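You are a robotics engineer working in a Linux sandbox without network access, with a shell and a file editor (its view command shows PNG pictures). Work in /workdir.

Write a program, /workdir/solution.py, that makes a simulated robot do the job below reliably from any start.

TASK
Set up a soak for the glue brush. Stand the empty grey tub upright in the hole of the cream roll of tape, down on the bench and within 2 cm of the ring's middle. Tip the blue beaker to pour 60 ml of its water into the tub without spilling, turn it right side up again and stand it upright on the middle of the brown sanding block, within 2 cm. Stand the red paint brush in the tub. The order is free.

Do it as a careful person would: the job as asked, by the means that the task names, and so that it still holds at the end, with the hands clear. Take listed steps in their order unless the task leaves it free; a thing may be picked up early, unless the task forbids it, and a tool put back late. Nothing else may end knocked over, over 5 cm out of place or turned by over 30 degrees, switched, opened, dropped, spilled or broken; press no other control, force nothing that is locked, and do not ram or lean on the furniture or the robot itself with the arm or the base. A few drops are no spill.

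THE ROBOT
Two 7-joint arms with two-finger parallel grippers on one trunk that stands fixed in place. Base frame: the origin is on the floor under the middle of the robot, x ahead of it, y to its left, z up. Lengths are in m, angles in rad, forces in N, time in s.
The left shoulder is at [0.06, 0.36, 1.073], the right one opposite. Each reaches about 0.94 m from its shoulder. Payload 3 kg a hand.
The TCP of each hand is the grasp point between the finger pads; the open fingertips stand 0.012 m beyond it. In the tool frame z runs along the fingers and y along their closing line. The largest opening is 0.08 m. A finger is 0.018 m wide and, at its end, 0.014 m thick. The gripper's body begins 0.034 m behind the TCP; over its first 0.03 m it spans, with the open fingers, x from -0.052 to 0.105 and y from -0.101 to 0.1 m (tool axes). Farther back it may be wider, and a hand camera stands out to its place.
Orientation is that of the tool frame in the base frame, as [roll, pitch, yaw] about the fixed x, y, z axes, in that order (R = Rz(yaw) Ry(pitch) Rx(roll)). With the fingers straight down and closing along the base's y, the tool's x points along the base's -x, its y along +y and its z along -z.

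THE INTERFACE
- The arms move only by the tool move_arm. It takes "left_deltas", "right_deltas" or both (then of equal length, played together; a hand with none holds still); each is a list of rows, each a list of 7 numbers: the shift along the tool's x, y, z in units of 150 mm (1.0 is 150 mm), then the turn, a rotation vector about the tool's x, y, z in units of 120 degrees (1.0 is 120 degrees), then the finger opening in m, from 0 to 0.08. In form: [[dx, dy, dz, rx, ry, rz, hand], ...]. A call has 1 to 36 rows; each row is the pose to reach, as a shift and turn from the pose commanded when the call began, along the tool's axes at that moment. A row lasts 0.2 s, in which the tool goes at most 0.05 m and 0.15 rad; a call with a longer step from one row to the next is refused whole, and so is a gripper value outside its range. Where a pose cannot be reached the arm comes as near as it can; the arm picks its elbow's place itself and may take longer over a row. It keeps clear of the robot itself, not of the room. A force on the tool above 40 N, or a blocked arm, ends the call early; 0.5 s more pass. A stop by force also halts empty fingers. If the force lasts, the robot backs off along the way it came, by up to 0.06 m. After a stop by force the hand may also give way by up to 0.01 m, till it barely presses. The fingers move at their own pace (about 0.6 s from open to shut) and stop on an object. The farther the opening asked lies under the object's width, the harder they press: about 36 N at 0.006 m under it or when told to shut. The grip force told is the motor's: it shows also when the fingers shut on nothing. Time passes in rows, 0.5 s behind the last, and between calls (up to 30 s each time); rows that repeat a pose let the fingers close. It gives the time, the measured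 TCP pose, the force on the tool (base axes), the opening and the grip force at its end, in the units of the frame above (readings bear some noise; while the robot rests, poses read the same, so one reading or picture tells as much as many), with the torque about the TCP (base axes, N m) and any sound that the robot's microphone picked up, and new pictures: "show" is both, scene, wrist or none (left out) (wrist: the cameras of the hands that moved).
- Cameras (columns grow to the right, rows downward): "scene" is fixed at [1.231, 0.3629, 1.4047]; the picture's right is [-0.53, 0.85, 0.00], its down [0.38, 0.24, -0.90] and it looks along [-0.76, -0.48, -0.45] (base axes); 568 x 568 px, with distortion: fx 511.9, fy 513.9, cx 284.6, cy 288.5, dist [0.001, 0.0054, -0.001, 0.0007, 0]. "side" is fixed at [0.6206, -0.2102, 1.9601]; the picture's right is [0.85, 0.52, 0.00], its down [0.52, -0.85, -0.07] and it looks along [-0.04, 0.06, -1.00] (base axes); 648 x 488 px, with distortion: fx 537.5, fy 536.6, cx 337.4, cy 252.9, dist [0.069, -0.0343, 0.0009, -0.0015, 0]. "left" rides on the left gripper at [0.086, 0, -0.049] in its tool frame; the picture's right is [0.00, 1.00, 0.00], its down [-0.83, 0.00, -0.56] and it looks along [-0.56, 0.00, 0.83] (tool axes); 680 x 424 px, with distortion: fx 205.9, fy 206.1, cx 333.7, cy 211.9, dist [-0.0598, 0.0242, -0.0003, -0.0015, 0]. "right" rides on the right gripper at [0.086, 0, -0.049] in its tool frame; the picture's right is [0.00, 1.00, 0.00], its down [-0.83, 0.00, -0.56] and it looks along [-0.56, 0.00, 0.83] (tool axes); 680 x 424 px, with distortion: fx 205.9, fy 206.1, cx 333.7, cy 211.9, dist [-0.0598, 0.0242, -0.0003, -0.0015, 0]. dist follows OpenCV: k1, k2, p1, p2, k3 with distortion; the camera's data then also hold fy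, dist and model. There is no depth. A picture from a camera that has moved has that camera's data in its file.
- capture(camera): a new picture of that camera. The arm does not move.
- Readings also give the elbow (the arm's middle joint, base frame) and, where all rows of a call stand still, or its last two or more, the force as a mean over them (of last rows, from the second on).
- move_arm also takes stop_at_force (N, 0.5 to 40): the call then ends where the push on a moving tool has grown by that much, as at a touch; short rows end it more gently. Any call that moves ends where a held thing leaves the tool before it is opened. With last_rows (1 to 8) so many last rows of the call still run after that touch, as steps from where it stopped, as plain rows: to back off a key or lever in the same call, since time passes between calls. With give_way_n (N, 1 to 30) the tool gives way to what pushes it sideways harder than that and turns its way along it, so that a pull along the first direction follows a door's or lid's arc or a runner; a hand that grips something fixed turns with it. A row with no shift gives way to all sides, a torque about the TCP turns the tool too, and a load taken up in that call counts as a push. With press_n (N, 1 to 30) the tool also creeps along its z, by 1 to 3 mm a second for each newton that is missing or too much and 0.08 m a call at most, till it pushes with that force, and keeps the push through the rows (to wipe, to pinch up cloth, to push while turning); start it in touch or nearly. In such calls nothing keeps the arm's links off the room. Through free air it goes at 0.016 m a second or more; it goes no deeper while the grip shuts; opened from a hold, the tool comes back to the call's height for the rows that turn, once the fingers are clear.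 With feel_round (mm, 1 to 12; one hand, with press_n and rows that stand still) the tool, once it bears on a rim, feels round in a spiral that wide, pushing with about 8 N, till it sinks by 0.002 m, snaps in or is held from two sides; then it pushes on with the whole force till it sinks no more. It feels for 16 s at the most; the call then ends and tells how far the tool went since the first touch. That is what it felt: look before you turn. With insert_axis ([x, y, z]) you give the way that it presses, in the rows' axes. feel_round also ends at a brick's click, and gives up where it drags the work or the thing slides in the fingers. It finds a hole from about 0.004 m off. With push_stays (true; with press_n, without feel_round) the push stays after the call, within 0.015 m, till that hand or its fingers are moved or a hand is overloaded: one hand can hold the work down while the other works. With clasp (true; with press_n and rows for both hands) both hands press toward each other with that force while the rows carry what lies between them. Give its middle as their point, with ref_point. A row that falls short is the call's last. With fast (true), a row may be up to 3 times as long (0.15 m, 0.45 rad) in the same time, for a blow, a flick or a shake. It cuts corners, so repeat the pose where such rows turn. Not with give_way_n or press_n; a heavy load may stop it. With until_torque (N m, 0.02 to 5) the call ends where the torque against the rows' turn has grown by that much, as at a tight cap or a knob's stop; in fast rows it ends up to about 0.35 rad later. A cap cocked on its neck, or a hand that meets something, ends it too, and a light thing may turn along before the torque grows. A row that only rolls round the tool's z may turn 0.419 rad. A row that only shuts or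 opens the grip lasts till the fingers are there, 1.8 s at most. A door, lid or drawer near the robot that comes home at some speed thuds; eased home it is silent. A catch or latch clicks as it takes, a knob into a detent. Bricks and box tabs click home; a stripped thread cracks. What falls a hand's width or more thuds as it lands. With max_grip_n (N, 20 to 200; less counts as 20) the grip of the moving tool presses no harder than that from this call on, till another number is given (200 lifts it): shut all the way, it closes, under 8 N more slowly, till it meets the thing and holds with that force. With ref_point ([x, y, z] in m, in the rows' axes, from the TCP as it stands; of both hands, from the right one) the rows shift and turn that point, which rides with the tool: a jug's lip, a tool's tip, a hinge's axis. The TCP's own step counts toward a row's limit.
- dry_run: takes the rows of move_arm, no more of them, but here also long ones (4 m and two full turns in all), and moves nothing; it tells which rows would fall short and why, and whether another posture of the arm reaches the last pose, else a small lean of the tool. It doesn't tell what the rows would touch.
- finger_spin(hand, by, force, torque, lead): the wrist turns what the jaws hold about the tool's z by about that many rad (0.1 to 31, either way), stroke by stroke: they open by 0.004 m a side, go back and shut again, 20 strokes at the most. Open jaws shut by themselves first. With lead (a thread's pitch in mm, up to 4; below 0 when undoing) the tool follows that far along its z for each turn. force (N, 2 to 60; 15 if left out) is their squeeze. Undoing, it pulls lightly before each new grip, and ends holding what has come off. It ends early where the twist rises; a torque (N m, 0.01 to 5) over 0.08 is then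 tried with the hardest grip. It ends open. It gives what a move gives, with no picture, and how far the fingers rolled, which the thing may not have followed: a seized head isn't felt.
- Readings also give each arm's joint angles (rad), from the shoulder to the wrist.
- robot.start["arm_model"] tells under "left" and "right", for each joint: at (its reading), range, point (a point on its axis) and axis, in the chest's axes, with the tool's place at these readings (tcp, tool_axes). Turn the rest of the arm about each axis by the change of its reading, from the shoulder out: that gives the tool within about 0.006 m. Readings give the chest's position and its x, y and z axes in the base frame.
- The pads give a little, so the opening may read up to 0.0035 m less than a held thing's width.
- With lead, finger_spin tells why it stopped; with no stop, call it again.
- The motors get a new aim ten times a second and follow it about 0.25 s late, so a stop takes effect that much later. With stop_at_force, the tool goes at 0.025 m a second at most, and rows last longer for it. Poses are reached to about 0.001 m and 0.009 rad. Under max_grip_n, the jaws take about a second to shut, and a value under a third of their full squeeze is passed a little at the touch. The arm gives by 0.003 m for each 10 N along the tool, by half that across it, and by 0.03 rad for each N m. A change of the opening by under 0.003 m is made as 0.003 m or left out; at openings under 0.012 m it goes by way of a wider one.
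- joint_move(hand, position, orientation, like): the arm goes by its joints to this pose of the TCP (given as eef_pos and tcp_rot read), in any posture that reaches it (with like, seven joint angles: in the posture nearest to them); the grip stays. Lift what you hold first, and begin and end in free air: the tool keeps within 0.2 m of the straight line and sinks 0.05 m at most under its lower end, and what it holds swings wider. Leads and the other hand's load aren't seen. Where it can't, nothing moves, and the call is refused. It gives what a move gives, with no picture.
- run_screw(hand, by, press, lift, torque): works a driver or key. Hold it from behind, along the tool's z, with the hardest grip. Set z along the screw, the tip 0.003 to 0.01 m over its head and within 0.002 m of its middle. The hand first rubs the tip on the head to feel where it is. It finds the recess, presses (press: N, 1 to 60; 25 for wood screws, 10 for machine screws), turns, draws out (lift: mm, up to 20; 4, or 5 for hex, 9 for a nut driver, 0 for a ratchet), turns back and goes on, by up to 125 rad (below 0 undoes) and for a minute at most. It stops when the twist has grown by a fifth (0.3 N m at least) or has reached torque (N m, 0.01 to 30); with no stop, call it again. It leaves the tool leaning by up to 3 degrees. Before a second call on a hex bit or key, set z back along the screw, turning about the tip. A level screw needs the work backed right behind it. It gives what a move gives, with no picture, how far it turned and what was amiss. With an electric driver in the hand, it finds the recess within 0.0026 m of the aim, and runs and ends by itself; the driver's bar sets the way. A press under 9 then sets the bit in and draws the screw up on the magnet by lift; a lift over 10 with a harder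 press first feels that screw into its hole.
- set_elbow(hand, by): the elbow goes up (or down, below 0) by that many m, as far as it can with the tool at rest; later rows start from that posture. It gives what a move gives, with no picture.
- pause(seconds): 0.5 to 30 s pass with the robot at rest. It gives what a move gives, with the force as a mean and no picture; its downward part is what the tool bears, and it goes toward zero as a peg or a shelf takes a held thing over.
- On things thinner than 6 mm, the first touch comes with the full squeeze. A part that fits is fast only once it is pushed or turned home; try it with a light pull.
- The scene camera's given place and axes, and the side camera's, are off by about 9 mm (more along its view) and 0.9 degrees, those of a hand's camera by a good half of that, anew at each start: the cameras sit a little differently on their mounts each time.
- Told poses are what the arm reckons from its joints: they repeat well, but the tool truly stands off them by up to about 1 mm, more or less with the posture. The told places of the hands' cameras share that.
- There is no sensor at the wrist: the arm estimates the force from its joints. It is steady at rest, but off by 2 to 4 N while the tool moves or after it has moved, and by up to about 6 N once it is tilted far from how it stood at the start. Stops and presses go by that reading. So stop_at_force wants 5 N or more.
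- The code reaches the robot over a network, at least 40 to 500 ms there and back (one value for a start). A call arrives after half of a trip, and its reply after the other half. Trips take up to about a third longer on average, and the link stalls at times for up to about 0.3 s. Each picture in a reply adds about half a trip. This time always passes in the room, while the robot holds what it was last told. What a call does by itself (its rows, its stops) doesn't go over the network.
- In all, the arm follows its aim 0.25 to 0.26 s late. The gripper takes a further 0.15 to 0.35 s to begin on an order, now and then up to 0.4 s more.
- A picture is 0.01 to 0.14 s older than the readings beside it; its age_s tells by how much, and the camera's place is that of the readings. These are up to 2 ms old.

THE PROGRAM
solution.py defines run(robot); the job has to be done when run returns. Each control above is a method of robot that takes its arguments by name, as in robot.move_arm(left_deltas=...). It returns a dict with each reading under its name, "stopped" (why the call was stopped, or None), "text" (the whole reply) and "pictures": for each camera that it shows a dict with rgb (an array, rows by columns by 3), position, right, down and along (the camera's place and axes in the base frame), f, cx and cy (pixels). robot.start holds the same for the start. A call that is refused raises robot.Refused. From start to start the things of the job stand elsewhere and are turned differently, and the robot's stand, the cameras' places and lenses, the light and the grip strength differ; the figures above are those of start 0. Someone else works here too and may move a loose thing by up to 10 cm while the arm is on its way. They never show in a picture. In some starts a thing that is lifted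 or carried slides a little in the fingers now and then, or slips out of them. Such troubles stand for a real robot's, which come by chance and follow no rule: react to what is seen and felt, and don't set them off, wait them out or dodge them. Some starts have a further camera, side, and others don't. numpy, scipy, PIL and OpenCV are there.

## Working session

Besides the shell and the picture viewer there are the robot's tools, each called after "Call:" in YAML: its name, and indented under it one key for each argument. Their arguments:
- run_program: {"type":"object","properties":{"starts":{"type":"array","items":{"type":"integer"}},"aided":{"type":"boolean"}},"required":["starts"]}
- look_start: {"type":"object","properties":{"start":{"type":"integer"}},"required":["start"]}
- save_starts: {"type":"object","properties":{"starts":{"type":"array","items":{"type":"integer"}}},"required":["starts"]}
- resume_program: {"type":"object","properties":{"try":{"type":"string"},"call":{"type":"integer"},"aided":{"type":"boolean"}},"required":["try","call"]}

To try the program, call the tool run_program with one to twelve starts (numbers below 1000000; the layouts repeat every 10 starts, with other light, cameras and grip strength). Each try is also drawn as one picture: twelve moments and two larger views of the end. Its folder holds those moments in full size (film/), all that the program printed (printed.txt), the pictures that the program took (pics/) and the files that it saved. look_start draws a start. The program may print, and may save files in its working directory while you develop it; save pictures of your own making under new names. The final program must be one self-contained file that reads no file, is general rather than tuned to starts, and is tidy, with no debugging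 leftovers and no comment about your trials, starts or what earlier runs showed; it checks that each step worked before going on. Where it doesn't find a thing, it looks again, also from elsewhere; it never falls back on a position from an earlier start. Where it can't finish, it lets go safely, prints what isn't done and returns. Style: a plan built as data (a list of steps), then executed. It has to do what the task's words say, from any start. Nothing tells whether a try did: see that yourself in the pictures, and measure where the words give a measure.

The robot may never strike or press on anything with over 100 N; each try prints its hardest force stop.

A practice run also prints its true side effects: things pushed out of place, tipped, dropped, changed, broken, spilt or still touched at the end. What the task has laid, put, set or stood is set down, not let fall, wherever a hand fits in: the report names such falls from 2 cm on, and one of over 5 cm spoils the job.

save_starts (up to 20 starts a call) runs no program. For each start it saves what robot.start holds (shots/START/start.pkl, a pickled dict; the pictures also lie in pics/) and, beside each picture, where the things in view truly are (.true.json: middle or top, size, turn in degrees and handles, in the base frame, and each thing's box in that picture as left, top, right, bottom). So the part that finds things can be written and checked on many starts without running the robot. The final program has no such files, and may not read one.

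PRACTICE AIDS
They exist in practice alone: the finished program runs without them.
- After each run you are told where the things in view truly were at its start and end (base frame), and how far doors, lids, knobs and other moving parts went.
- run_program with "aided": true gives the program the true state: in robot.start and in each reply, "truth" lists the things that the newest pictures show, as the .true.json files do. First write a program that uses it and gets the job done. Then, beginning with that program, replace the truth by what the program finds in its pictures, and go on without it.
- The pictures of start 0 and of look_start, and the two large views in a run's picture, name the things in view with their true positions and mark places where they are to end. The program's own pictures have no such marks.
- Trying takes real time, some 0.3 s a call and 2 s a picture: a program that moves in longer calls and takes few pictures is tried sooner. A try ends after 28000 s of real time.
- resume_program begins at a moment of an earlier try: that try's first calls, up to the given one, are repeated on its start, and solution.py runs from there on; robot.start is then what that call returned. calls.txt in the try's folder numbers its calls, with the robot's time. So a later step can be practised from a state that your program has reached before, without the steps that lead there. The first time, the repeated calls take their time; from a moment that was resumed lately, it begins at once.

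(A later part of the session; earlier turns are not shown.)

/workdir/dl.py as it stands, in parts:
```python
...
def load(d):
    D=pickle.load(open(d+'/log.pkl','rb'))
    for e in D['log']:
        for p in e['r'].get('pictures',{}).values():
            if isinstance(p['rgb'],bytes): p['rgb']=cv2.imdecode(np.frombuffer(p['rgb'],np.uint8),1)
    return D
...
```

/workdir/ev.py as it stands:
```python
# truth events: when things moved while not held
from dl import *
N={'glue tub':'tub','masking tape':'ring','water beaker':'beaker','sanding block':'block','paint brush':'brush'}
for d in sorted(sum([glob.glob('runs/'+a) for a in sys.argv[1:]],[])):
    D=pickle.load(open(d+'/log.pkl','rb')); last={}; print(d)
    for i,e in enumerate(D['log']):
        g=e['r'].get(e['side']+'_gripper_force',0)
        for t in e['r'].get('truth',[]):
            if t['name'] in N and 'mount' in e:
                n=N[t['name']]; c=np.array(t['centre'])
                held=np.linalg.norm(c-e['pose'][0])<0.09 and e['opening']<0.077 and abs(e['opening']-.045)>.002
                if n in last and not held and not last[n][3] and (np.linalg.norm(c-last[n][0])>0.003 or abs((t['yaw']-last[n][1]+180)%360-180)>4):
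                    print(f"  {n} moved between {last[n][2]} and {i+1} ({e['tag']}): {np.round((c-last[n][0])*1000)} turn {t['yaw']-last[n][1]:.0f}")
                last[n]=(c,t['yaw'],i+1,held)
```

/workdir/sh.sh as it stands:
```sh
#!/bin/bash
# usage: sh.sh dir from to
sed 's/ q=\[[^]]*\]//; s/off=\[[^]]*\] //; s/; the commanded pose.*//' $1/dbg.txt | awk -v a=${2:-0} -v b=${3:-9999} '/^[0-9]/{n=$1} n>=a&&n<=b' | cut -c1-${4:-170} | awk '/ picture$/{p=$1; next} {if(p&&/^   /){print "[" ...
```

Call:
run_program:
  starts: [30,31,32,33,34,35,36,37,38,39,42,47]
  aided: true

```text
start 30: the program ran to its end; ended at 242 s after 132 calls; force stops 0; side effects: none; picture: runs/015_start30/film.png
truly, at the start (base frame, m): glue tub middle [0.594, -0.304, 0.893], turned 177.0 degrees; workbench top top [0.952, -0.05, 0.85], turned -180.0 degrees; water beaker middle [0.763, 0.109, 0.89], turned -119.0 degrees; sanding block middle [0.619, 0.197, 0.865], turned 156.0 degrees; paint brush middle [0.732, -0.461, 0.857], turned -128.0 degrees
truly, at the end (base frame, m): glue tub middle [0.75, -0.042, 0.893], turned 177.0 degrees; workbench top top [0.952, -0.05, 0.85], turned -180.0 degrees; water beaker middle [0.616, 0.197, 0.92], turned -104.0 degrees; sanding block middle [0.619, 0.197, 0.865], turned 156.0 degrees; paint brush middle [0.751, -0.018, 0.929], turned -95.0 degrees
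truly, parts that move: right cam lock turns from 0 (shut) to 185 (open) degrees: 0 at the start, 0 to 0 on the way, 0 at the end; left bench drawer slides from 0 (shut) to 380 (open) mm: 0 at the start, 0 to 0 on the way, 0 at the end; drawer box right wheel turns from 0 (shut) to 360 (open) degrees: 0 at the start, 0 to 0 on the way, 0 at the end; side panel runner roller turns from 0 (shut) to 360 (open) degrees: 0 at the start, 0 to 0 on the way, 0 at the end; clutch collar turns from 0 (shut) to 315 (open) degrees: 315 at the start, 315 to 315 on the way, 315 at the end; screwdriver bit turns from 0 (shut) to 360 (open) degrees: 0 at the start, 0 to 0 on the way, 0 at the end; screwdriver trigger slides from 0 (shut) to 7 (open) mm: -0 at the start, -0 to -0 on the way, -0 at the end; right bench drawer slides from 0 (shut) to 380 (open) mm: 0 at the start, 0 to 0 on the way, 0 at the end
Poured 61 ml.
All done.

start 31: the program ran to its end; ended at 342 s after 181 calls; force stops 0; side effects: none; picture: runs/015_start31/film.png
truly, at the start (base frame, m): glue tub middle [0.752, -0.197, 0.893], turned 58.0 degrees; workbench top top [0.952, 0.0, 0.85], turned -180.0 degrees; water beaker middle [0.596, 0.187, 0.89], turned 160.0 degrees; sanding block middle [0.741, 0.338, 0.865], turned -36.0 degrees; paint brush middle [0.711, -0.558, 0.857], turned 106.0 degrees; masking tape middle [0.678, 0.038, 0.862], turned -180.0 degrees
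truly, at the end (base frame, m): glue tub middle [0.678, 0.037, 0.893], turned 60.0 degrees; workbench top top [0.952, 0.0, 0.85], turned -180.0 degrees; water beaker middle [0.739, 0.338, 0.92], turned -178.0 degrees; sanding block middle [0.741, 0.338, 0.865], turned -36.0 degrees; paint brush middle [0.692, 0.017, 0.928], turned 126.0 degrees
truly, parts that move: left bench drawer slides from 0 (shut) to 380 (open) mm: 0 at the start, 0 to 0 on the way, 0 at the end; drawer box right wheel turns from 0 (shut) to 360 (open) degrees: 0 at the start, 0 to 0 on the way, 0 at the end; direction switch slides from 0 (shut) to 12 (open) mm: 0 at the start, 0 to 0 on the way, 0 at the end; side panel runner roller turns from 0 (shut) to 360 (open) degrees: 0 at the start, 0 to 0 on the way, 0 at the end; screwdriver bit turns from 0 (shut) to 360 (open) degrees: 0 at the start, 0 to 0 on the way, 0 at the end; clutch collar turns from 0 (shut) to 315 (open) degrees: 315 at the start, 315 to 315 on the way, 315 at the end; screwdriver trigger slides from 0 (shut) to 7 (open) mm: -0 at the start, -0 to -0 on the way, -0 at the end; right bench drawer slides from 0 (shut) to 380 (open) mm: 0 at the start, 0 to 0 on the way, 0 at the end
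Setback in 'pour 60 ml into the tub': the left arm was stopped: stopped in row 13 (left hand): the held thing left the tool; the commanded pose is now the measured one
Setback in 'stand the brush in the tub': the right arm was stopped: stopped in row 16 (right hand): the held thing left the tool; the commanded pose is now the measured one
Poured 59 ml.
All done.

start 32: the program ran to its end; ended at 240 s after 134 calls; force stops 0; side effects: none; picture: runs/015_start32/film.png
truly, at the start (base frame, m): glue tub middle [0.72, -0.164, 0.893], turned 66.0 degrees; workbench top top [1.002, 0.0, 0.85], turned 180.0 degrees; water beaker middle [0.721, 0.095, 0.89], turned 94.0 degrees; sanding block middle [0.753, 0.368, 0.865], turned 165.0 degrees; paint brush middle [0.683, -0.342, 0.857], turned -176.0 degrees; masking tape middle [0.663, -0.015, 0.862], turned 180.0 degrees
truly, at the end (base frame, m): glue tub middle [0.663, -0.015, 0.893], turned 66.0 degrees; workbench top top [1.002, 0.0, 0.85], turned 180.0 degrees; water beaker middle [0.75, 0.367, 0.92], turned 114.0 degrees; sanding block middle [0.753, 0.368, 0.865], turned 165.0 degrees; paint brush middle [0.682, -0.029, 0.929], turned 143.0 degrees
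truly, parts that move: left bench drawer slides from 0 (shut) to 380 (open) mm: 0 at the start, 0 to 0 on the way, 0 at the end; drawer box right wheel turns from 0 (shut) to 360 (open) degrees: 0 at the start, 0 to 0 on the way, 0 at the end; right cam lock turns from 0 (shut) to 185 (open) degrees: 0 at the start, 0 to 0 on the way, 0 at the end; side panel runner roller turns from 0 (shut) to 360 (open) degrees: 0 at the start, 0 to 0 on the way, 0 at the end; right bench drawer slides from 0 (shut) to 380 (open) mm: 0 at the start, 0 to 0 on the way, 0 at the end; screwdriver trigger slides from 0 (shut) to 7 (open) mm: -0 at the start, -0 to -0 on the way, -0 at the end; clutch collar turns from 0 (shut) to 315 (open) degrees: 315 at the start, 315 to 315 on the way, 315 at the end; screwdriver bit turns from 0 (shut) to 360 (open) degrees: 0 at the start, 0 to 0 on the way, 0 at the end
Poured 61 ml.
All done.

start 33: the program ran to its end; ended at 393 s after 226 calls; force stops 0; side effects: none; picture: runs/015_start33/film.png
truly, at the start (base frame, m): glue tub middle [0.685, -0.196, 0.893], turned -149.0 degrees; workbench top top [0.902, -0.05, 0.85], turned -180.0 degrees; water beaker middle [0.581, 0.157, 0.89], turned 87.0 degrees; sanding block middle [0.618, 0.279, 0.865], turned 110.0 degrees; paint brush middle [0.599, -0.568, 0.857], turned 47.0 degrees; masking tape middle [0.687, 0.105, 0.862], turned -180.0 degrees
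truly, at the end (base frame, m): glue tub middle [0.679, 0.106, 0.893], turned -151.0 degrees; workbench top top [0.902, -0.05, 0.85], turned -180.0 degrees; water beaker middle [0.615, 0.28, 0.92], turned 72.0 degrees; sanding block middle [0.618, 0.279, 0.865], turned 110.0 degrees; paint brush middle [0.699, 0.092, 0.929], turned 145.0 degrees; inspection sticker middle [0.823, -0.485, 0.862], turned -83.0 degrees
truly, parts that move: right cam lock turns from 0 (shut) to 185 (open) degrees: 0 at the start, 0 to 0 on the way, 0 at the end; left bench drawer slides from 0 (shut) to 380 (open) mm: 0 at the start, 0 to 0 on the way, 0 at the end; drawer box right wheel turns from 0 (shut) to 360 (open) degrees: 0 at the start, 0 to 0 on the way, 0 at the end; direction switch slides from 0 (shut) to 12 (open) mm: 0 at the start, 0 to 0 on the way, 0 at the end; side panel runner roller turns from 0 (shut) to 360 (open) degrees: 0 at the start, 0 to 0 on the way, 0 at the end; clutch collar turns from 0 (shut) to 315 (open) degrees: 315 at the start, 315 to 315 on the way, 315 at the end; screwdriver bit turns from 0 (shut) to 360 (open) degrees: 0 at the start, 0 to 0 on the way, 0 at the end; screwdriver trigger slides from 0 (shut) to 7 (open) mm: -0 at the start, -0 to -0 on the way, -0 at the end
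Setback in 'stand the tub in the ring': the tub is no longer where it was
Setback in 'stand the tub in the ring': the right arm fell short by 11 mm
Poured 60 ml.
All done.

start 34: the program ran to its end; ended at 236 s after 137 calls; force stops 0; side effects: none; picture: runs/015_start34/film.png
truly, at the start (base frame, m): glue tub middle [0.694, -0.231, 0.893], turned 87.0 degrees; workbench top top [0.902, 0.0, 0.85], turned 180.0 degrees; water beaker middle [0.69, 0.104, 0.89], turned 179.0 degrees; sanding block middle [0.596, 0.343, 0.865], turned -21.0 degrees; paint brush middle [0.638, -0.538, 0.857], turned 94.0 degrees; masking tape middle [0.553, 0.117, 0.862], turned 180.0 degrees; cam bolt middle [0.874, 0.209, 0.874], turned -89.0 degrees; drawer runner middle [0.821, 0.0, 0.867], turned -91.0 degrees; direction switch middle [1.033, 0.124, 1.044], slid to 0.0 (shut 0.0, open 0.012); runner side panel middle [0.84, 0.0, 0.856], turned -91.0 degrees; clutch collar middle [1.022, 0.05, 1.018], turned to 315.0 degrees (shut 0.0, open 315.0); screwdriver bit middle [1.018, 0.02, 1.018], turned to 0.0 degrees (shut 0.0, open 360.0); cordless screwdriver middle [1.032, 0.121, 0.967], turned -98.0 degrees; screwdriver trigger middle [1.029, 0.095, 0.976], slid to -0.0 (shut 0.0, open 0.007); bolted drawer front middle [0.867, 0.345, 0.856], turned -89.0 degrees
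truly, at the end (base frame, m): glue tub middle [0.552, 0.117, 0.893], turned 86.0 degrees; workbench top top [0.902, 0.0, 0.85], turned 180.0 degrees; water beaker middle [0.596, 0.342, 0.92], turned -141.0 degrees; sanding block middle [0.596, 0.343, 0.865], turned -21.0 degrees; paint brush middle [0.571, 0.103, 0.929], turned 141.0 degrees; inspection sticker middle [0.823, -0.436, 0.862], turned -83.0 degrees; right cam lock middle [0.919, 0.553, 1.118], turned to 0.0 degrees (shut 0.0, open 185.0); masking tape middle [0.553, 0.117, 0.862], turned -180.0 degrees
truly, parts that move: direction switch slides from 0 (shut) to 12 (open) mm: 0 at the start, 0 to 0 on the way, 0 at the end; clutch collar turns from 0 (shut) to 315 (open) degrees: 315 at the start, 315 to 315 on the way, 315 at the end; screwdriver bit turns from 0 (shut) to 360 (open) degrees: 0 at the start, 0 to 0 on the way, 0 at the end; screwdriver trigger slides from 0 (shut) to 7 (open) mm: -0 at the start, -0 to -0 on the way, -0 at the end; right cam lock turns from 0 (shut) to 185 (open) degrees: 0 at the start, 0 to 0 on the way, 0 at the end; left bench drawer slides from 0 (shut) to 380 (open) mm: 0 at the start, 0 to 0 on the way, 0 at the end; drawer box right wheel turns from 0 (shut) to 360 (open) degrees: 0 at the start, 0 to 0 on the way, 0 at the end; side panel runner roller turns from 0 (shut) to 360 (open) degrees: 0 at the start, 0 to 0 on the way, 0 at the end
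Poured 60 ml.
All done.

start 35: the program ran to its end; ended at 268 s after 171 calls; force stops 0; side effects: none; picture: runs/015_start35/film.png
truly, at the start (base frame, m): glue tub middle [0.765, -0.289, 0.893], turned -102.0 degrees; workbench top top [1.002, -0.05, 0.85], turned -180.0 degrees; water beaker middle [0.681, 0.081, 0.89], turned 123.0 degrees; sanding block middle [0.796, 0.331, 0.865], turned 75.0 degrees; paint brush middle [0.712, -0.454, 0.857], turned 177.0 degrees
truly, at the end (base frame, m): glue tub middle [0.712, -0.074, 0.893], turned -112.0 degrees; workbench top top [1.002, -0.05, 0.85], turned -180.0 degrees; water beaker middle [0.793, 0.33, 0.92], turned 154.0 degrees; sanding block middle [0.796, 0.331, 0.865], turned 75.0 degrees; paint brush middle [0.73, -0.089, 0.929], turned 140.0 degrees
truly, parts that move: left bench drawer slides from 0 (shut) to 380 (open) mm: 0 at the start, 0 to 0 on the way, 0 at the end; drawer box right wheel turns from 0 (shut) to 360 (open) degrees: 0 at the start, 0 to 0 on the way, 0 at the end; right cam lock turns from 0 (shut) to 185 (open) degrees: 0 at the start, 0 to 0 on the way, 0 at the end; side panel runner roller turns from 0 (shut) to 360 (open) degrees: 0 at the start, 0 to 0 on the way, 0 at the end; right bench drawer slides from 0 (shut) to 380 (open) mm: 0 at the start, 0 to 0 on the way, 0 at the end; screwdriver bit turns from 0 (shut) to 360 (open) degrees: 0 at the start, 0 to 0 on the way, 0 at the end; clutch collar turns from 0 (shut) to 315 (open) degrees: 315 at the start, 315 to 315 on the way, 315 at the end; screwdriver trigger slides from 0 (shut) to 7 (open) mm: -0 at the start, -0 to -0 on the way, -0 at the end
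Setback in 'stand the tub in the ring': the tub is no longer where it was
Setback in 'stand the tub in the ring': the right arm was stopped: stopped in row 8 (right hand): the held thing left the tool; the commanded pose is now the measured one
Poured 59 ml.
All done.

start 36: the program ran to its end; ended at 270 s after 166 calls; force stops 0; side effects: none; picture: runs/015_start36/film.png
truly, at the start (base frame, m): glue tub middle [0.586, -0.205, 0.893], turned 20.0 degrees; workbench top top [0.902, 0.0, 0.85], turned -180.0 degrees; water beaker middle [0.718, 0.094, 0.89], turned -173.0 degrees; sanding block middle [0.653, 0.35, 0.865], turned -56.0 degrees; paint brush middle [0.549, -0.455, 0.857], turned -123.0 degrees
truly, at the end (base frame, m): glue tub middle [0.707, -0.114, 0.893], turned 25.0 degrees; workbench top top [0.902, 0.0, 0.85], turned -180.0 degrees; water beaker middle [0.653, 0.347, 0.92], turned -163.0 degrees; sanding block middle [0.653, 0.35, 0.865], turned -56.0 degrees; paint brush middle [0.702, -0.091, 0.929], turned -79.0 degrees; inspection sticker middle [0.823, -0.435, 0.862], turned -83.0 degrees
truly, parts that move: right cam lock turns from 0 (shut) to 185 (open) degrees: 0 at the start, 0 to 0 on the way, 0 at the end; left bench drawer slides from 0 (shut) to 380 (open) mm: 0 at the start, 0 to 0 on the way, 0 at the end; drawer box right wheel turns from 0 (shut) to 360 (open) degrees: 0 at the start, 0 to 0 on the way, 0 at the end; direction switch slides from 0 (shut) to 12 (open) mm: 0 at the start, 0 to 0 on the way, 0 at the end; screwdriver trigger slides from 0 (shut) to 7 (open) mm: -0 at the start, -0 to -0 on the way, -0 at the end; side panel runner roller turns from 0 (shut) to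 360 (open) degrees: 0 at the start, 0 to 0 on the way, 0 at the end; clutch collar turns from 0 (shut) to 315 (open) degrees: 315 at the start, 315 to 315 on the way, 315 at the end; screwdriver bit turns from 0 (shut) to 360 (open) degrees: 0 at the start, 0 to 0 on the way, 0 at the end
Setback in 'stand the tub in the ring': the tub does not lie in the fingers as it should
Poured 63 ml.
All done.

start 37: the program ran to its end; ended at 236 s after 140 calls; force stops 0; side effects: none; picture: runs/015_start37/film.png
truly, at the start (base frame, m): glue tub middle [0.63, -0.183, 0.893], turned -88.0 degrees; workbench top top [0.902, 0.0, 0.85], turned -180.0 degrees; water beaker middle [0.542, 0.224, 0.89], turned -121.0 degrees; sanding block middle [0.567, 0.37, 0.865], turned 165.0 degrees; paint brush middle [0.609, -0.356, 0.857], turned 102.0 degrees
truly, at the end (base frame, m): glue tub middle [0.679, -0.066, 0.893], turned -88.0 degrees; workbench top top [0.902, 0.0, 0.85], turned -180.0 degrees; water beaker middle [0.566, 0.369, 0.92], turned -116.0 degrees; sanding block middle [0.567, 0.37, 0.865], turned 165.0 degrees; paint brush middle [0.69, -0.086, 0.929], turned 119.0 degrees; inspection sticker middle [0.823, -0.435, 0.862], turned -83.0 degrees
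truly, parts that move: right cam lock turns from 0 (shut) to 185 (open) degrees: 0 at the start, 0 to 0 on the way, 0 at the end; left bench drawer slides from 0 (shut) to 380 (open) mm: 0 at the start, 0 to 0 on the way, 0 at the end; drawer box right wheel turns from 0 (shut) to 360 (open) degrees: 0 at the start, 0 to 0 on the way, 0 at the end; direction switch slides from 0 (shut) to 12 (open) mm: 0 at the start, 0 to 0 on the way, 0 at the end; side panel runner roller turns from 0 (shut) to 360 (open) degrees: 0 at the start, 0 to 0 on the way, 0 at the end; clutch collar turns from 0 (shut) to 315 (open) degrees: 315 at the start, 315 to 315 on the way, 315 at the end; screwdriver bit turns from 0 (shut) to 360 (open) degrees: 0 at the start, 0 to 0 on the way, 0 at the end; screwdriver trigger slides from 0 (shut) to 7 (open) mm: -0 at the start, -0 to -0 on the way, -0 at the end
Poured 59 ml.
All done.

start 38: the program ran to its end; ended at 234 s after 130 calls; force stops 0; side effects: none; picture: runs/015_start38/film.png
truly, at the start (base frame, m): glue tub middle [0.742, -0.163, 0.893], turned 143.0 degrees; workbench top top [0.952, 0.0, 0.85], turned -180.0 degrees; water beaker middle [0.752, 0.145, 0.89], turned -100.0 degrees; sanding block middle [0.655, 0.365, 0.865], turned 26.0 degrees; paint brush middle [0.72, -0.337, 0.857], turned -112.0 degrees
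truly, at the end (base frame, m): glue tub middle [0.73, -0.015, 0.893], turned 143.0 degrees; workbench top top [0.952, 0.0, 0.85], turned -180.0 degrees; water beaker middle [0.653, 0.363, 0.92], turned -65.0 degrees; sanding block middle [0.655, 0.365, 0.865], turned 26.0 degrees; paint brush middle [0.731, 0.009, 0.929], turned -90.0 degrees
truly, parts that move: left bench drawer slides from 0 (shut) to 380 (open) mm: 0 at the start, 0 to 0 on the way, 0 at the end; right cam lock turns from 0 (shut) to 185 (open) degrees: 0 at the start, 0 to 0 on the way, 0 at the end; drawer box right wheel turns from 0 (shut) to 360 (open) degrees: 0 at the start, 0 to 0 on the way, 0 at the end; direction switch slides from 0 (shut) to 12 (open) mm: 0 at the start, 0 to 0 on the way, 0 at the end; side panel runner roller turns from 0 (shut) to 360 (open) degrees: 0 at the start, 0 to 0 on the way, 0 at the end; screwdriver bit turns from 0 (shut) to 360 (open) degrees: 0 at the start, 0 to 0 on the way, 0 at the end; clutch collar turns from 0 (shut) to 315 (open) degrees: 315 at the start, 315 to 315 on the way, 315 at the end; screwdriver trigger slides from 0 (shut) to 7 (open) mm: -0 at the start, -0 to -0 on the way, -0 at the end
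Poured 59 ml.
All done.

start 39: the program ran to its end; ended at 257 s after 132 calls; force stops 0; side effects: none; picture: runs/015_start39/film.png
truly, at the start (base frame, m): glue tub middle [0.796, -0.156, 0.893], turned -160.0 degrees; workbench top top [1.002, 0.05, 0.85], turned -180.0 degrees; water beaker middle [0.74, 0.307, 0.89], turned -84.0 degrees; sanding block middle [0.809, 0.442, 0.865], turned 111.0 degrees; paint brush middle [0.66, -0.394, 0.857], turned 82.0 degrees; masking tape middle [0.7, -0.02, 0.862], turned -180.0 degrees
truly, at the end (base frame, m): glue tub middle [0.7, -0.02, 0.893], turned -160.0 degrees; workbench top top [1.002, 0.05, 0.85], turned -180.0 degrees; water beaker middle [0.805, 0.442, 0.92], turned -64.0 degrees; sanding block middle [0.809, 0.442, 0.865], turned 111.0 degrees; paint brush middle [0.712, -0.04, 0.929], turned 121.0 degrees
truly, parts that move: left bench drawer slides from 0 (shut) to 380 (open) mm: 0 at the start, 0 to 0 on the way, 0 at the end; drawer box right wheel turns from 0 (shut) to 360 (open) degrees: 0 at the start, 0 to 0 on the way, 0 at the end; right cam lock turns from 0 (shut) to 185 (open) degrees: 0 at the start, 0 to 0 on the way, 0 at the end; direction switch slides from 0 (shut) to 12 (open) mm: 0 at the start, 0 to 0 on the way, 0 at the end; side panel runner roller turns from 0 (shut) to 360 (open) degrees: 0 at the start, 0 to 0 on the way, 0 at the end; right bench drawer slides from 0 (shut) to 380 (open) mm: 0 at the start, 0 to 0 on the way, 0 at the end; screwdriver bit turns from 0 (shut) to 360 (open) degrees: 0 at the start, 0 to 0 on the way, 0 at the end; clutch collar turns from 0 (shut) to 315 (open) degrees: 315 at the start, 315 to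 315 on the way, 315 at the end
Poured 60 ml.
All done.

start 42: the program ran to its end; ended at 228 s after 147 calls; force stops 0; side effects: none; picture: runs/015_start42/film.png
truly, at the start (base frame, m): glue tub middle [0.72, -0.164, 0.893], turned 66.0 degrees; workbench top top [1.002, 0.0, 0.85], turned -180.0 degrees; water beaker middle [0.721, 0.095, 0.89], turned 94.0 degrees; sanding block middle [0.753, 0.368, 0.865], turned 165.0 degrees; paint brush middle [0.683, -0.342, 0.857], turned -176.0 degrees; masking tape middle [0.663, -0.015, 0.862], turned -180.0 degrees
truly, at the end (base frame, m): glue tub middle [0.664, -0.015, 0.893], turned 66.0 degrees; workbench top top [1.002, 0.0, 0.85], turned -180.0 degrees; water beaker middle [0.748, 0.366, 0.92], turned 114.0 degrees; sanding block middle [0.753, 0.368, 0.865], turned 165.0 degrees; paint brush middle [0.684, -0.027, 0.929], turned 148.0 degrees
truly, parts that move: left bench drawer slides from 0 (shut) to 380 (open) mm: 0 at the start, 0 to 0 on the way, 0 at the end; drawer box right wheel turns from 0 (shut) to 360 (open) degrees: 0 at the start, 0 to 0 on the way, 0 at the end; right cam lock turns from 0 (shut) to 185 (open) degrees: 0 at the start, 0 to 0 on the way, 0 at the end; side panel runner roller turns from 0 (shut) to 360 (open) degrees: 0 at the start, 0 to 0 on the way, 0 at the end; right bench drawer slides from 0 (shut) to 380 (open) mm: 0 at the start, 0 to 0 on the way, 0 at the end; clutch collar turns from 0 (shut) to 315 (open) degrees: 315 at the start, 315 to 315 on the way, 315 at the end; screwdriver bit turns from 0 (shut) to 360 (open) degrees: 0 at the start, 0 to 0 on the way, 0 at the end; direction switch slides from 0 (shut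) to 12 (open) mm: 0 at the start, 0 to 0 on the way, 0 at the end
Setback in 'stand the tub in the ring': the tub is no longer where it was
Poured 60 ml.
All done.

start 47: the program ran to its end; ended at 312 s after 162 calls; force stops 0; side effects: none; picture: runs/015_start47/film.png
truly, at the start (base frame, m): glue tub middle [0.63, -0.183, 0.893], turned -88.0 degrees; workbench top top [0.902, 0.0, 0.85], turned -180.0 degrees; water beaker middle [0.542, 0.224, 0.89], turned -121.0 degrees; sanding block middle [0.567, 0.37, 0.865], turned 165.0 degrees; paint brush middle [0.609, -0.356, 0.857], turned 102.0 degrees; right cam lock middle [0.919, 0.553, 1.118], turned to 0.0 degrees (shut 0.0, open 185.0); cam bolt middle [0.874, 0.21, 0.874], turned -89.0 degrees
truly, at the end (base frame, m): glue tub middle [0.678, -0.066, 0.893], turned -82.0 degrees; workbench top top [0.902, 0.0, 0.85], turned -180.0 degrees; water beaker middle [0.565, 0.367, 0.92], turned -111.0 degrees; sanding block middle [0.567, 0.37, 0.865], turned 165.0 degrees; paint brush middle [0.693, -0.084, 0.929], turned 127.0 degrees; inspection sticker middle [0.823, -0.435, 0.862], turned -83.0 degrees; right cam lock middle [0.919, 0.553, 1.118], turned to 0.0 degrees (shut 0.0, open 185.0)
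truly, parts that move: right cam lock turns from 0 (shut) to 185 (open) degrees: 0 at the start, 0 to 0 on the way, 0 at the end; left bench drawer slides from 0 (shut) to 380 (open) mm: 0 at the start, 0 to 0 on the way, 0 at the end; direction switch slides from 0 (shut) to 12 (open) mm: 0 at the start, 0 to 0 on the way, 0 at the end; drawer box right wheel turns from 0 (shut) to 360 (open) degrees: 0 at the start, 0 to 0 on the way, 0 at the end; side panel runner roller turns from 0 (shut) to 360 (open) degrees: 0 at the start, 0 to 0 on the way, 0 at the end; clutch collar turns from 0 (shut) to 315 (open) degrees: 315 at the start, 315 to 315 on the way, 315 at the end; screwdriver bit turns from 0 (shut) to 360 (open) degrees: 0 at the start, 0 to 0 on the way, 0 at the end; screwdriver trigger slides from 0 (shut) to 7 (open) mm: -0 at the start, -0 to -0 on the way, -0 at the end
Setback in 'stand the tub in the ring': the right arm was stopped: stopped in row 8 (right hand): the held thing left the tool; the commanded pose is now the measured one
Poured 62 ml.
All done.
```

```bash
cd /workdir && python3 ev.py '015_*' | paste -sd' ' | sed 's#runs/015_#\n#g' ; echo == 33; ./sh.sh runs/015_start33 56 130 130| grep -v "tub_is\| tub [lr]" | sed 's/ o=.*F=/ F=/' | head -70; echo == 36;  ./sh.sh runs/015_start36 34 50 140
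```

```text
start30 
start31 
start32 
start33   tub moved between 34 and 36 (take_tub): [-63. -61.   0.] turn 3 
start34 
start35   tub moved between 28 and 30 (take_tub): [-47.  38.   0.] turn -1   tub moved between 30 and 35 (tub): [-10.   8.   0.] turn 0 
start36 
start37 
start38 
start39 
start42   tub moved between 28 and 30 (take_tub): [44. 30.  0.] turn -1 
start47
== 33
[67]   spot tub again [ 0.6219 -0.2579  0.8507] support 0.89 seen 1.00 moved 0.2
[72]   spot ring again [0.6878 0.1049 0.8509] support 0.79 seen 1.00 moved 0.0
73 take_tub l t=131.3 [0.6877 0.1051 1.051 ] F=[-0.5, -0.3, -0.7] []
[74]   spot ring again [0.6878 0.105  0.8508] support 0.80 seen 1.00 moved 0.1
75 take_tub l t=133.9 [0.6875 0.105  1.0906] F=[-0.2, 0.8, -0.2] []
76 take_tub l t=134.7 [0.6876 0.105  1.0904] F=[-0.1, 0.7, -0.1] []
77 take_tub l t=137.5 [0.5008 0.4495 1.1497] F=[-0.7, 0.1, -0.2] []
78 take_tub r t=139.8 [ 0.6217 -0.2589  1.0508] F=[1.6, -2.1, -1.5] []
[79]   spot tub again [ 0.6219 -0.258   0.8505] support 0.90 seen 1.00 moved 0.2
80 take_tub r t=145.9 [ 0.6222 -0.2581  1.0595] F=[0.3, 0.1, 0.0] []
[81]   spot tub again [ 0.6209 -0.2581  0.8507] support 0.87 seen 1.00 moved 1.0
82 take_tub r t=147.7 [ 0.6209 -0.2581  0.9939] F=[0.5, -0.9, -2.3] []
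[83]   spot tub again [ 0.6207 -0.2581  0.851 ] support 0.83 seen 1.00 moved 0.2
84 take_tub r t=149.1 [ 0.6206 -0.2579  0.9607] F=[0.0, 1.0, -2.4] []
[85]   spot tub again [ 0.621  -0.2581  0.8512] support 0.80 seen 1.00 moved 0.2
86 take_tub r t=150.6 [ 0.6208 -0.2582  0.9608] F=[-0.2, 1.1, -2.0] []
87 take_tub r t=152.9 [ 0.6208 -0.258   0.9188] F=[-0.9, 1.8, -2.4] []
88 take_tub r t=155.0 [ 0.6208 -0.2579  0.9189] F=[-1.0, 1.5, -2.2] []
[89]   watch tub [-14.    0.1  66.6] turn 0.2 support 0.90
90 seat_tub r t=157.7 [ 0.6213 -0.2581  0.9749] F=[1.4, -1.0, -2.9] []
[91]   watch tub [-14.1   0.1  66.5] turn 0.0 support 0.89
92 seat_tub r t=162.9 [0.6873 0.105  0.9735] F=[-0.1, -2.2, -2.2] []
[93]   watch tub [-14.2   0.   66.4] turn 0.0 support 0.90
   spot ring again [0.6867 0.1044 0.8511] support 0.81 seen 0.54 moved 1.2
94 seat_tub r t=164.7 [0.6858 0.1046 0.9506] F=[0.6, -1.5, -1.6] []
[95]   watch tub [-13.7   0.1  66.2] turn 0.1 support 0.89
   spot ring again [0.6867 0.1043 0.8512] support 0.79 seen 0.56 moved 0.1
96 seat_tub r t=166.7 [0.686  0.1044 0.927 ] F=[-1.8, 0.5, 0.0] []
97 seat_tub r t=168.9 [0.6859 0.105  0.9252] F=[-5.0, -0.7, 13.1] []
98 seat_tub r t=170.3 [0.6864 0.1047 0.9296] F=[-0.5, 0.3, -4.2] []
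SETBACK the right arm fell short by 11 mm
99 let_go r t=176.7 [ 0.6203 -0.2583  0.9759] F=[2.1, -0.4, -4.1] []
100 let_go r t=177.9 [ 0.6203 -0.2581  0.9594] F=[1.0, -1.0, -3.5] []
101 let_go r t=179.8 [ 0.6207 -0.2581  0.9274] F=[0.7, -0.3, -1.9] []
102 let_go r t=181.9 [ 0.6214 -0.2581  0.9223] F=[-0.3, -0.9, -1.1] ["stopped in row 7 (right hand): the force on 
103 let_go r t=183.3 [ 0.6199 -0.2587  0.9225] F=[0.0, -0.6, -2.1] []
104 let_go r t=185.5 [ 0.6122 -0.2593  0.9614] F=[-0.4, -1.6, -2.0] []
105 let_go r t=187.3 [ 0.612  -0.2594  1.0508] F=[1.5, -0.6, -2.7] []
[107]   spot tub again [ 0.6167 -0.2561  0.8545] support 0.34 seen 1.00 moved 5.7
   spot tub search [ 0.6105 -0.2573  0.8509] score 0.86 support 0.97 seen 1.00
   spot tub search [ 0.5994 -0.2675  0.8758] score 0.40 support 0.31 seen 1.00
[112]   spot ring again [0.6795 0.1052 0.8509] support 0.83 seen 1.00 moved 7.2
113 take_tub l t=202.3 [0.6798 0.1055 1.0508] F=[-1.5, 0.0, -0.6] []
[114]   spot ring again [0.6794 0.1054 0.851 ] support 0.82 seen 1.00 moved 0.2
115 take_tub l t=204.7 [0.6791 0.1051 1.0904] F=[-0.7, -0.1, -0.8] []
116 take_tub l t=205.5 [0.6791 0.1052 1.0901] F=[-0.6, 0.0, -0.8] []
117 take_tub l t=207.6 [0.4997 0.4504 1.1494] F=[-0.2, 1.6, -0.6] []
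118 take_tub r t=209.9 [ 0.6095 -0.2583  1.0517] F=[0.8, 1.1, -2.7] []
[119]   spot tub again [ 0.6103 -0.2574  0.8506] support 0.89 seen 1.00 moved 0.2
120 take_tub r t=212.3 [ 0.61   -0.2572  1.057 ] F=[1.1, -0.5, -1.9] []
[121]   spot tub again [ 0.6099 -0.2576  0.8508] support 0.98 seen 1.00 moved 0.5
122 take_tub r t=214.2 [ 0.6098 -0.2575  0.9916] F=[1.3, -0.6, -2.6] []
[123]   spot tub again [ 0.6101 -0.2575  0.851 ] support 0.82 seen 1.00 moved 0.3
124 take_tub r t=215.6 [ 0.6102 -0.258   0.9585] F=[1.3, 0.0, -1.4] []
[125]   spot tub again [ 0.6102 -0.2573  0.851 ] support 0.67 seen 1.00 moved 0.2
126 take_tub r t=217.1 [ 0.6103 -0.258   0.9588] F=[1.4, 0.0, -1.3] []
127 take_tub r t=219.4 [ 0.6099 -0.2575  0.9169] F=[1.6, -0.8, -2.4] []
128 take_tub r t=221.0 [ 0.6101 -0.2573  0.9169] F=[1.5, -1.1, -2.7] []
[129]   watch tub [-0.3  0.2 65. ] turn 0.4 support 0.72
130 seat_tub r t=223.6 [ 0.6101 -0.2574  0.9715] F=[-0.1, -0.5, -0.1] []
== 36
34 take_tub r t=53.7 [ 0.5858 -0.2048  0.9159] o=0.08 g=0.0 F=[2.7, -0.5, 0.5] []
35 take_tub r t=55.3 [ 0.5858 -0.2049  0.9157] o=0.0745 g=22.3 F=[2.7, -0.6, 0.6] []
[36]   watch tub [-0.7  0.5 64.7] turn 0.3 support 0.75
37 seat_tub r t=57.9 [ 0.586  -0.2042  0.9709] o=0.0745 g=22.3 F=[0.5, 0.6, 0.6] []
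[38]   watch tub [-0.7 -0.3 64.1] turn 0.3 support 0.77
39 seat_tub r t=60.9 [ 0.7061 -0.1125  0.9687] o=0.0733 g=18.7 F=[1.6, -1.6, 1.3] []
[40]   watch tub [ 4.2 -0.5 65.1] turn 7.4 support 0.47
SETBACK the tub does not lie in the fingers as it should
41 let_go r t=66.3 [ 0.5853 -0.2053  0.9708] o=0.0733 g=19.5 F=[0.7, -0.4, 0.3] []
42 let_go r t=67.5 [ 0.5859 -0.2046  0.954 ] o=0.0733 g=19.4 F=[1.2, -1.1, 1.6] []
43 let_go r t=68.9 [ 0.5872 -0.2041  0.9451] o=0.0733 g=19.5 F=[2.2, -0.9, 0.1] ["stopped in row 2 (right hand): the force on the tool chang
44 let_go r t=70.5 [ 0.5865 -0.2049  0.9452] o=0.08 g=0.1 F=[2.2, -0.7, 0.5] []
45 let_go r t=72.7 [ 0.587  -0.2047  0.9857] o=0.08 g=0.1 F=[0.0, 0.7, 0.4] []
46 let_go r t=74.3 [ 0.5875 -0.2048  1.051 ] o=0.08 g=0.1 F=[3.3, 0.1, 0.8] []
47 tub r t=75.5 [ 0.5877 -0.2042  1.0503] o=0.08 g=0.0 F=[2.1, 1.2, 0.5] []
[48]   spot tub again [ 0.5853 -0.2069  0.8808] support 0.32 seen 1.00 moved 3.4
   spot tub search [ 0.5859 -0.2065  0.8499] score 0.77 support 0.91 seen 1.00
   spot tub search [ 0.5703 -0.2178  0.875 ] score 0.41 support 0.30 seen 1.00
49 tub r t=78.1 [ 0.7063 -0.1124  1.0501] o=0.08 g=0.0 F=[0.8, 0.8, -0.1] []
[50]   spot ring again [ 0.7062 -0.114   0.8505] support 0.77 seen 1.00 moved 1.4
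```

```bash
cd /workdir && cat > gs.sh <<'E'
for d in $@; do echo -n "${d##*start}: "; grep "gauge" $d/dbg.txt | awk '{gsub(/[\[\]]/," "); printf "%s@%.0f(%s %.1f) ", $3,$5,$7,($9<$10?$9:$10)}'; echo; done
E
bash gs.sh runs/015_*; ./sh.sh runs/015_start31 | grep -B3 -A3 "held thing" | cut -c1-150
```

```text
30: 85.6@0(0.5 0.3) 87.7@1(0.6 0.4) 74.0@52(9.3 0.2) 54.0@63(8.7 0.3) 35.2@69(0.4 0.5) 26.3@71(0.3 0.5) 28.3@0(1.0 0.2) 26.0@0(0.4 0.3) 
31: 81.7@1(2.6 0.4) 83.1@0(0.6 0.5) 79.7@52(5.4 0.4) 45.3@66(5.3 0.5) 28.0@72(0.4 0.5) 23.7@74(0.1 0.5) 22.0@0(0.2 0.3) 17.5@1(1.2 0.4) 
32: 81.6@0(0.1 0.4) 81.8@0(0.2 0.4) 82.1@52(4.9 0.3) 43.9@66(5.8 0.5) 26.6@72(0.2 0.5) 23.7@73(0.0 0.5) 20.4@74(0.1 0.5) 19.3@1(0.5 0.3) 18.3@0(0.7 0.3) 
33: 86.7@0(0.1 0.5) 87.1@0(0.3 0.5) 83.5@52(5.1 0.3) 54.4@63(5.7 0.4) 35.9@69(0.3 0.5) 27.4@72(0.2 0.5) 28.6@0(0.1 0.2) 26.4@0(0.2 0.4) 
34: 83.6@0(0.9 0.6) 82.2@1(0.6 0.5) 79.2@51(3.8 0.4) 34.4@70(0.6 0.6) 24.3@74(0.1 0.5) 22.2@75(0.0 0.5) 27.1@0(0.4 0.3) 18.7@1(1.5 0.5) 
35: 88.5@0(0.4 0.4) 90.2@1(1.2 0.4) 85.3@51(6.2 0.4) 55.7@62(6.4 0.4) 34.5@68(0.2 0.5) 31.7@70(0.1 0.5) 31.4@70(0.1 0.6) 32.9@0(0.4 0.4) 30.8@0(0.1 0.3) 
36: 95.2@0(0.3 0.3) 95.2@0(0.3 0.4) 93.5@49(5.9 0.3) 57.2@61(6.9 0.4) 39.6@67(0.2 0.5) 32.6@68(0.1 0.6) 35.6@0(0.2 0.2) 33.3@0(0.7 0.2) 
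37: 82.0@1(0.6 0.4) 82.1@0(0.2 0.5) 76.7@53(5.7 0.4) 45.3@65(5.9 0.5) 26.9@71(0.1 0.5) 24.5@73(0.1 0.5) 22.7@74(0.2 0.5) 10.4@3(2.9 0.4) 11.1@1(1.7 0.5) 
38: 95.5@1(0.6 0.5) 95.5@0(0.7 0.5) 84.0@48(8.1 0.3) 44.0@66(0.8 0.4) 36.4@68(0.2 0.5) 33.4@0(0.3 0.2) 36.6@0(0.7 0.6) 
39: 95.1@1(0.8 0.4) 93.1@0(0.1 0.4) 95.4@51(6.1 0.3) 59.8@61(6.6 0.3) 40.1@67(0.3 0.5) 33.6@69(0.3 0.6) 34.2@1(0.4 0.3) 34.8@0(0.2 0.6) 
42: 82.0@0(0.2 0.5) 80.7@1(0.6 0.5) 76.9@53(7.8 0.2) 27.3@71(0.6 0.5) 23.8@73(0.1 0.5) 20.2@74(0.3 0.5) 8.6@1(1.2 0.4) 20.7@0(0.8 0.1) 
47: 85.3@0(0.1 0.4) 88.3@0(1.0 0.4) 75.3@54(8.5 0.3) 57.3@61(7.8 0.4) 37.3@67(0.6 0.5) 30.1@70(0.1 0.5) 26.4@71(0.3 0.5) 27.4@0(0.7 0.3) 26.1@2(1.9 0.4) 
70 take_beaker l t=117.2 [0.5927 0.19   0.916 ] o=0.08 g=0.0 F=[-1.4, -2.2, 1.9] []
71 take_beaker l t=119.1 [0.5925 0.1895 0.9161] o=0.0647 g=42.5 F=[-1.1, -2.5, 1.1] []
[72]   watch beaker [-54.4   2.2  36.9] turn 0.0 support 0.81
73 take_beaker l t=122.6 [0.5926 0.1906 0.9994] o=0.0203 g=0.0 F=[-0.8, -3.0, 0.0] ['stopped in row 13 (left hand): the held thing left the tool
SETBACK the left arm was stopped: stopped in row 13 (left hand): the held thing left the tool
74 let_go l t=124.8 [0.5927 0.1907 0.9997] o=0.08 g=0.1 F=[-0.1, -2.5, 0.2] []
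75 let_go l t=127.1 [0.5799 0.2229 1.019 ] o=0.08 g=0.2 F=[-0.7, -1.8, 1.3] []
76 let_go l t=128.4 [0.5795 0.2223 1.0509] o=0.08 g=0.1 F=[-2.0, -2.1, 0.3] []
--
[139]   watch brush [-134.     0.3   31.4] turn 0.6 support 0.55
140 stand_brush r t=252.4 [ 0.7261 -0.61    1.0649] o=0.0234 g=43.1 F=[-1.1, 0.5, -1.2] []
[141]   watch brush [-1.349e+02  1.000e-01  3.190e+01] turn 0.1 support 0.49
142 stand_brush r t=259.0 [ 0.7026 -0.1937  1.0868] o=0.0 g=33.2 F=[-1.2, -0.5, -2.1] ['heard: thud', 'stopped in row 16 (right hand): the held thing 
SETBACK the right arm was stopped: stopped in row 16 (right hand): the held thing left the tool
143 let_go r t=261.1 [ 0.7025 -0.1934  1.0869] o=0.08 g=0.2 F=[-0.9, 0.3, -1.6] []
144 brush r t=263.7 [ 0.5    -0.45    1.1499] o=0.08 g=0.1 F=[0.1, -1.4, 0.4] []
145 brush l t=267.0 [0.6784 0.0388 1.1305] o=0.08 g=0.0 F=[-1.0, -0.2, 0.3] []
```

```bash
cd /workdir && cat > tr.py <<'E'
from dl import *
from scipy.spatial.transform import Rotation
D=pickle.load(open('runs/'+sys.argv[1]+'/log.pkl','rb'))
for i in range(int(sys.argv[2]),int(sys.argv[3])+1):
    e=D['log'][i-1]; r=e['r']; s=e['side']
    print(i,e['tag'],np.round(e['pose'][0],4),'z',np.round(e['pose'][1][:,2],3),'x',np.round(e['pose'][1][:,0],2),r.get(s+'_opening'),r.get(s+'_ft_force'),r.get(s+'_moment'),[(t['name'][:5],t['centre']) for t in r.get('truth',[]) if t['name'] in sys.argv[4:]])
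E
python3 tr.py 015_start33 88 103 'glue tub' 'masking tape' 'water beaker' | cut -c1-260; grep -n "^9[4-8] " runs/015_start33/dbg.txt | sed 's/.*q=/q=/'; python3 dl.py 015_start33 2 1 0,0,680,424 93 95
```

```text
88 take_tub [ 0.6208 -0.2579  0.9189] z [ 0.208  0.021 -0.978] x [0.97 0.1  0.21] 0.0742 [-1.0, 1.5, -2.2] [-0.05, -0.1, 0.15] [('glue ', [0.622, -0.257, 0.893]), ('water', [0.581, 0.157, 0.89]), ('maski', [0.687, 0.105, 0.862])]
89 take_tub [ 0.6208 -0.2579  0.9189] z [ 0.208  0.021 -0.978] x [0.97 0.1  0.21] None None None [('glue ', [0.622, -0.257, 0.893]), ('water', [0.581, 0.157, 0.89]), ('maski', [0.687, 0.105, 0.862])]
90 seat_tub [ 0.6213 -0.2581  0.9749] z [ 0.208  0.021 -0.978] x [0.97 0.1  0.21] 0.0742 [1.4, -1.0, -2.9] [0.2, 0.03, -0.09] [('glue ', [0.622, -0.257, 0.949]), ('water', [0.581, 0.157, 0.89]), ('maski', [0.687, 0.105, 0.862])]
91 seat_tub [ 0.6213 -0.2581  0.9749] z [ 0.208  0.021 -0.978] x [0.97 0.1  0.21] None None None [('glue ', [0.622, -0.257, 0.949]), ('water', [0.581, 0.157, 0.89]), ('maski', [0.687, 0.105, 0.862])]
92 seat_tub [0.6873 0.105  0.9735] z [ 0.209  0.019 -0.978] x [0.97 0.1  0.21] 0.0742 [-0.1, -2.2, -2.2] [0.32, -0.22, 0.12] [('glue ', [0.688, 0.106, 0.947]), ('water', [0.581, 0.157, 0.89]), ('maski', [0.687, 0.105, 0.862])]
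93 seat_tub [0.6873 0.105  0.9735] z [ 0.209  0.019 -0.978] x [0.97 0.1  0.21] None None None [('glue ', [0.688, 0.106, 0.947]), ('water', [0.581, 0.157, 0.89]), ('maski', [0.687, 0.105, 0.862])]
94 seat_tub [0.6858 0.1046 0.9506] z [ 0.199  0.023 -0.98 ] x [0.97 0.1  0.2 ] 0.0742 [0.6, -1.5, -1.6] [0.16, 0.02, 0.12] [('glue ', [0.686, 0.105, 0.924]), ('water', [0.581, 0.157, 0.89]), ('maski', [0.687, 0.105, 0.862])]
95 seat_tub [0.6858 0.1046 0.9506] z [ 0.199  0.023 -0.98 ] x [0.97 0.1  0.2 ] None None None [('glue ', [0.686, 0.105, 0.924]), ('water', [0.581, 0.157, 0.89]), ('maski', [0.687, 0.105, 0.862])]
96 seat_tub [0.686  0.1044 0.927 ] z [ 0.203  0.022 -0.979] x [0.97 0.1  0.2 ] 0.0739 [-1.8, 0.5, 0.0] [0.01, -0.14, 0.18] [('glue ', [0.683, 0.105, 0.901]), ('water', [0.581, 0.157, 0.89]), ('maski', [0.678, 0.106, 0.863])]
97 seat_tub [0.6859 0.105  0.9252] z [ 0.206  0.024 -0.978] x [0.97 0.1  0.21] 0.0736 [-5.0, -0.7, 13.1] [-0.08, -0.14, 0.2] [('glue ', [0.683, 0.106, 0.9]), ('water', [0.581, 0.157, 0.89]), ('maski', [0.678, 0.106, 0.862])]
98 seat_tub [0.6864 0.1047 0.9296] z [ 0.203  0.022 -0.979] x [0.97 0.1  0.2 ] 0.0736 [-0.5, 0.3, -4.2] [0.06, -0.2, -0.13] [('glue ', [0.683, 0.105, 0.904]), ('water', [0.581, 0.157, 0.89]), ('maski', [0.679, 0.105, 0.867])]
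99 let_go [ 0.6203 -0.2583  0.9759] z [ 0.206  0.016 -0.978] x [0.97 0.09 0.21] 0.0736 [2.1, -0.4, -4.1] [0.19, 0.32, 0.05] [('glue ', [0.618, -0.258, 0.951]), ('water', [0.581, 0.157, 0.89]), ('maski', [0.679, 0.106, 0.862])]
100 let_go [ 0.6203 -0.2581  0.9594] z [ 0.206  0.016 -0.978] x [0.97 0.09 0.21] 0.0736 [1.0, -1.0, -3.5] [0.18, 0.04, 0.11] [('glue ', [0.618, -0.257, 0.934]), ('water', [0.581, 0.157, 0.89]), ('maski', [0.679, 0.106, 0.862])]
101 let_go [ 0.6207 -0.2581  0.9274] z [ 0.206  0.016 -0.978] x [0.97 0.09 0.21] 0.0736 [0.7, -0.3, -1.9] [0.05, 0.01, 0.07] [('glue ', [0.618, -0.257, 0.902]), ('water', [0.581, 0.157, 0.89]), ('maski', [0.679, 0.106, 0.862])]
102 let_go [ 0.6214 -0.2581  0.9223] z [ 0.21   0.021 -0.977] x [0.97 0.1  0.21] 0.0736 [-0.3, -0.9, -1.1] [0.15, -0.15, 0.07] [('glue ', [0.618, -0.257, 0.897]), ('water', [0.581, 0.157, 0.89]), ('maski', [0.679, 0.106, 0.862])]
103 let_go [ 0.6199 -0.2587  0.9225] z [ 0.201  0.023 -0.979] x [0.97 0.1  0.2 ] 0.0801 [0.0, -0.6, -2.1] [0.1, -0.02, 0.06] [('glue ', [0.61, -0.257, 0.893]), ('water', [0.581, 0.157, 0.89]), ('maski', [0.679, 0.106, 0.862])]
q=[ 0.52  0.78  0.2   1.28 -0.3   0.94 -2.43] []
118:95 seat_tub picture
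q=[ 0.52  0.8   0.2   1.29 -0.32  0.9  -2.42] []
q=[ 0.52  0.81  0.2   1.3  -0.32  0.89 -2.41] []
q=[ 0.52  0.8   0.2   1.29 -0.32  0.9  -2.42] []
```

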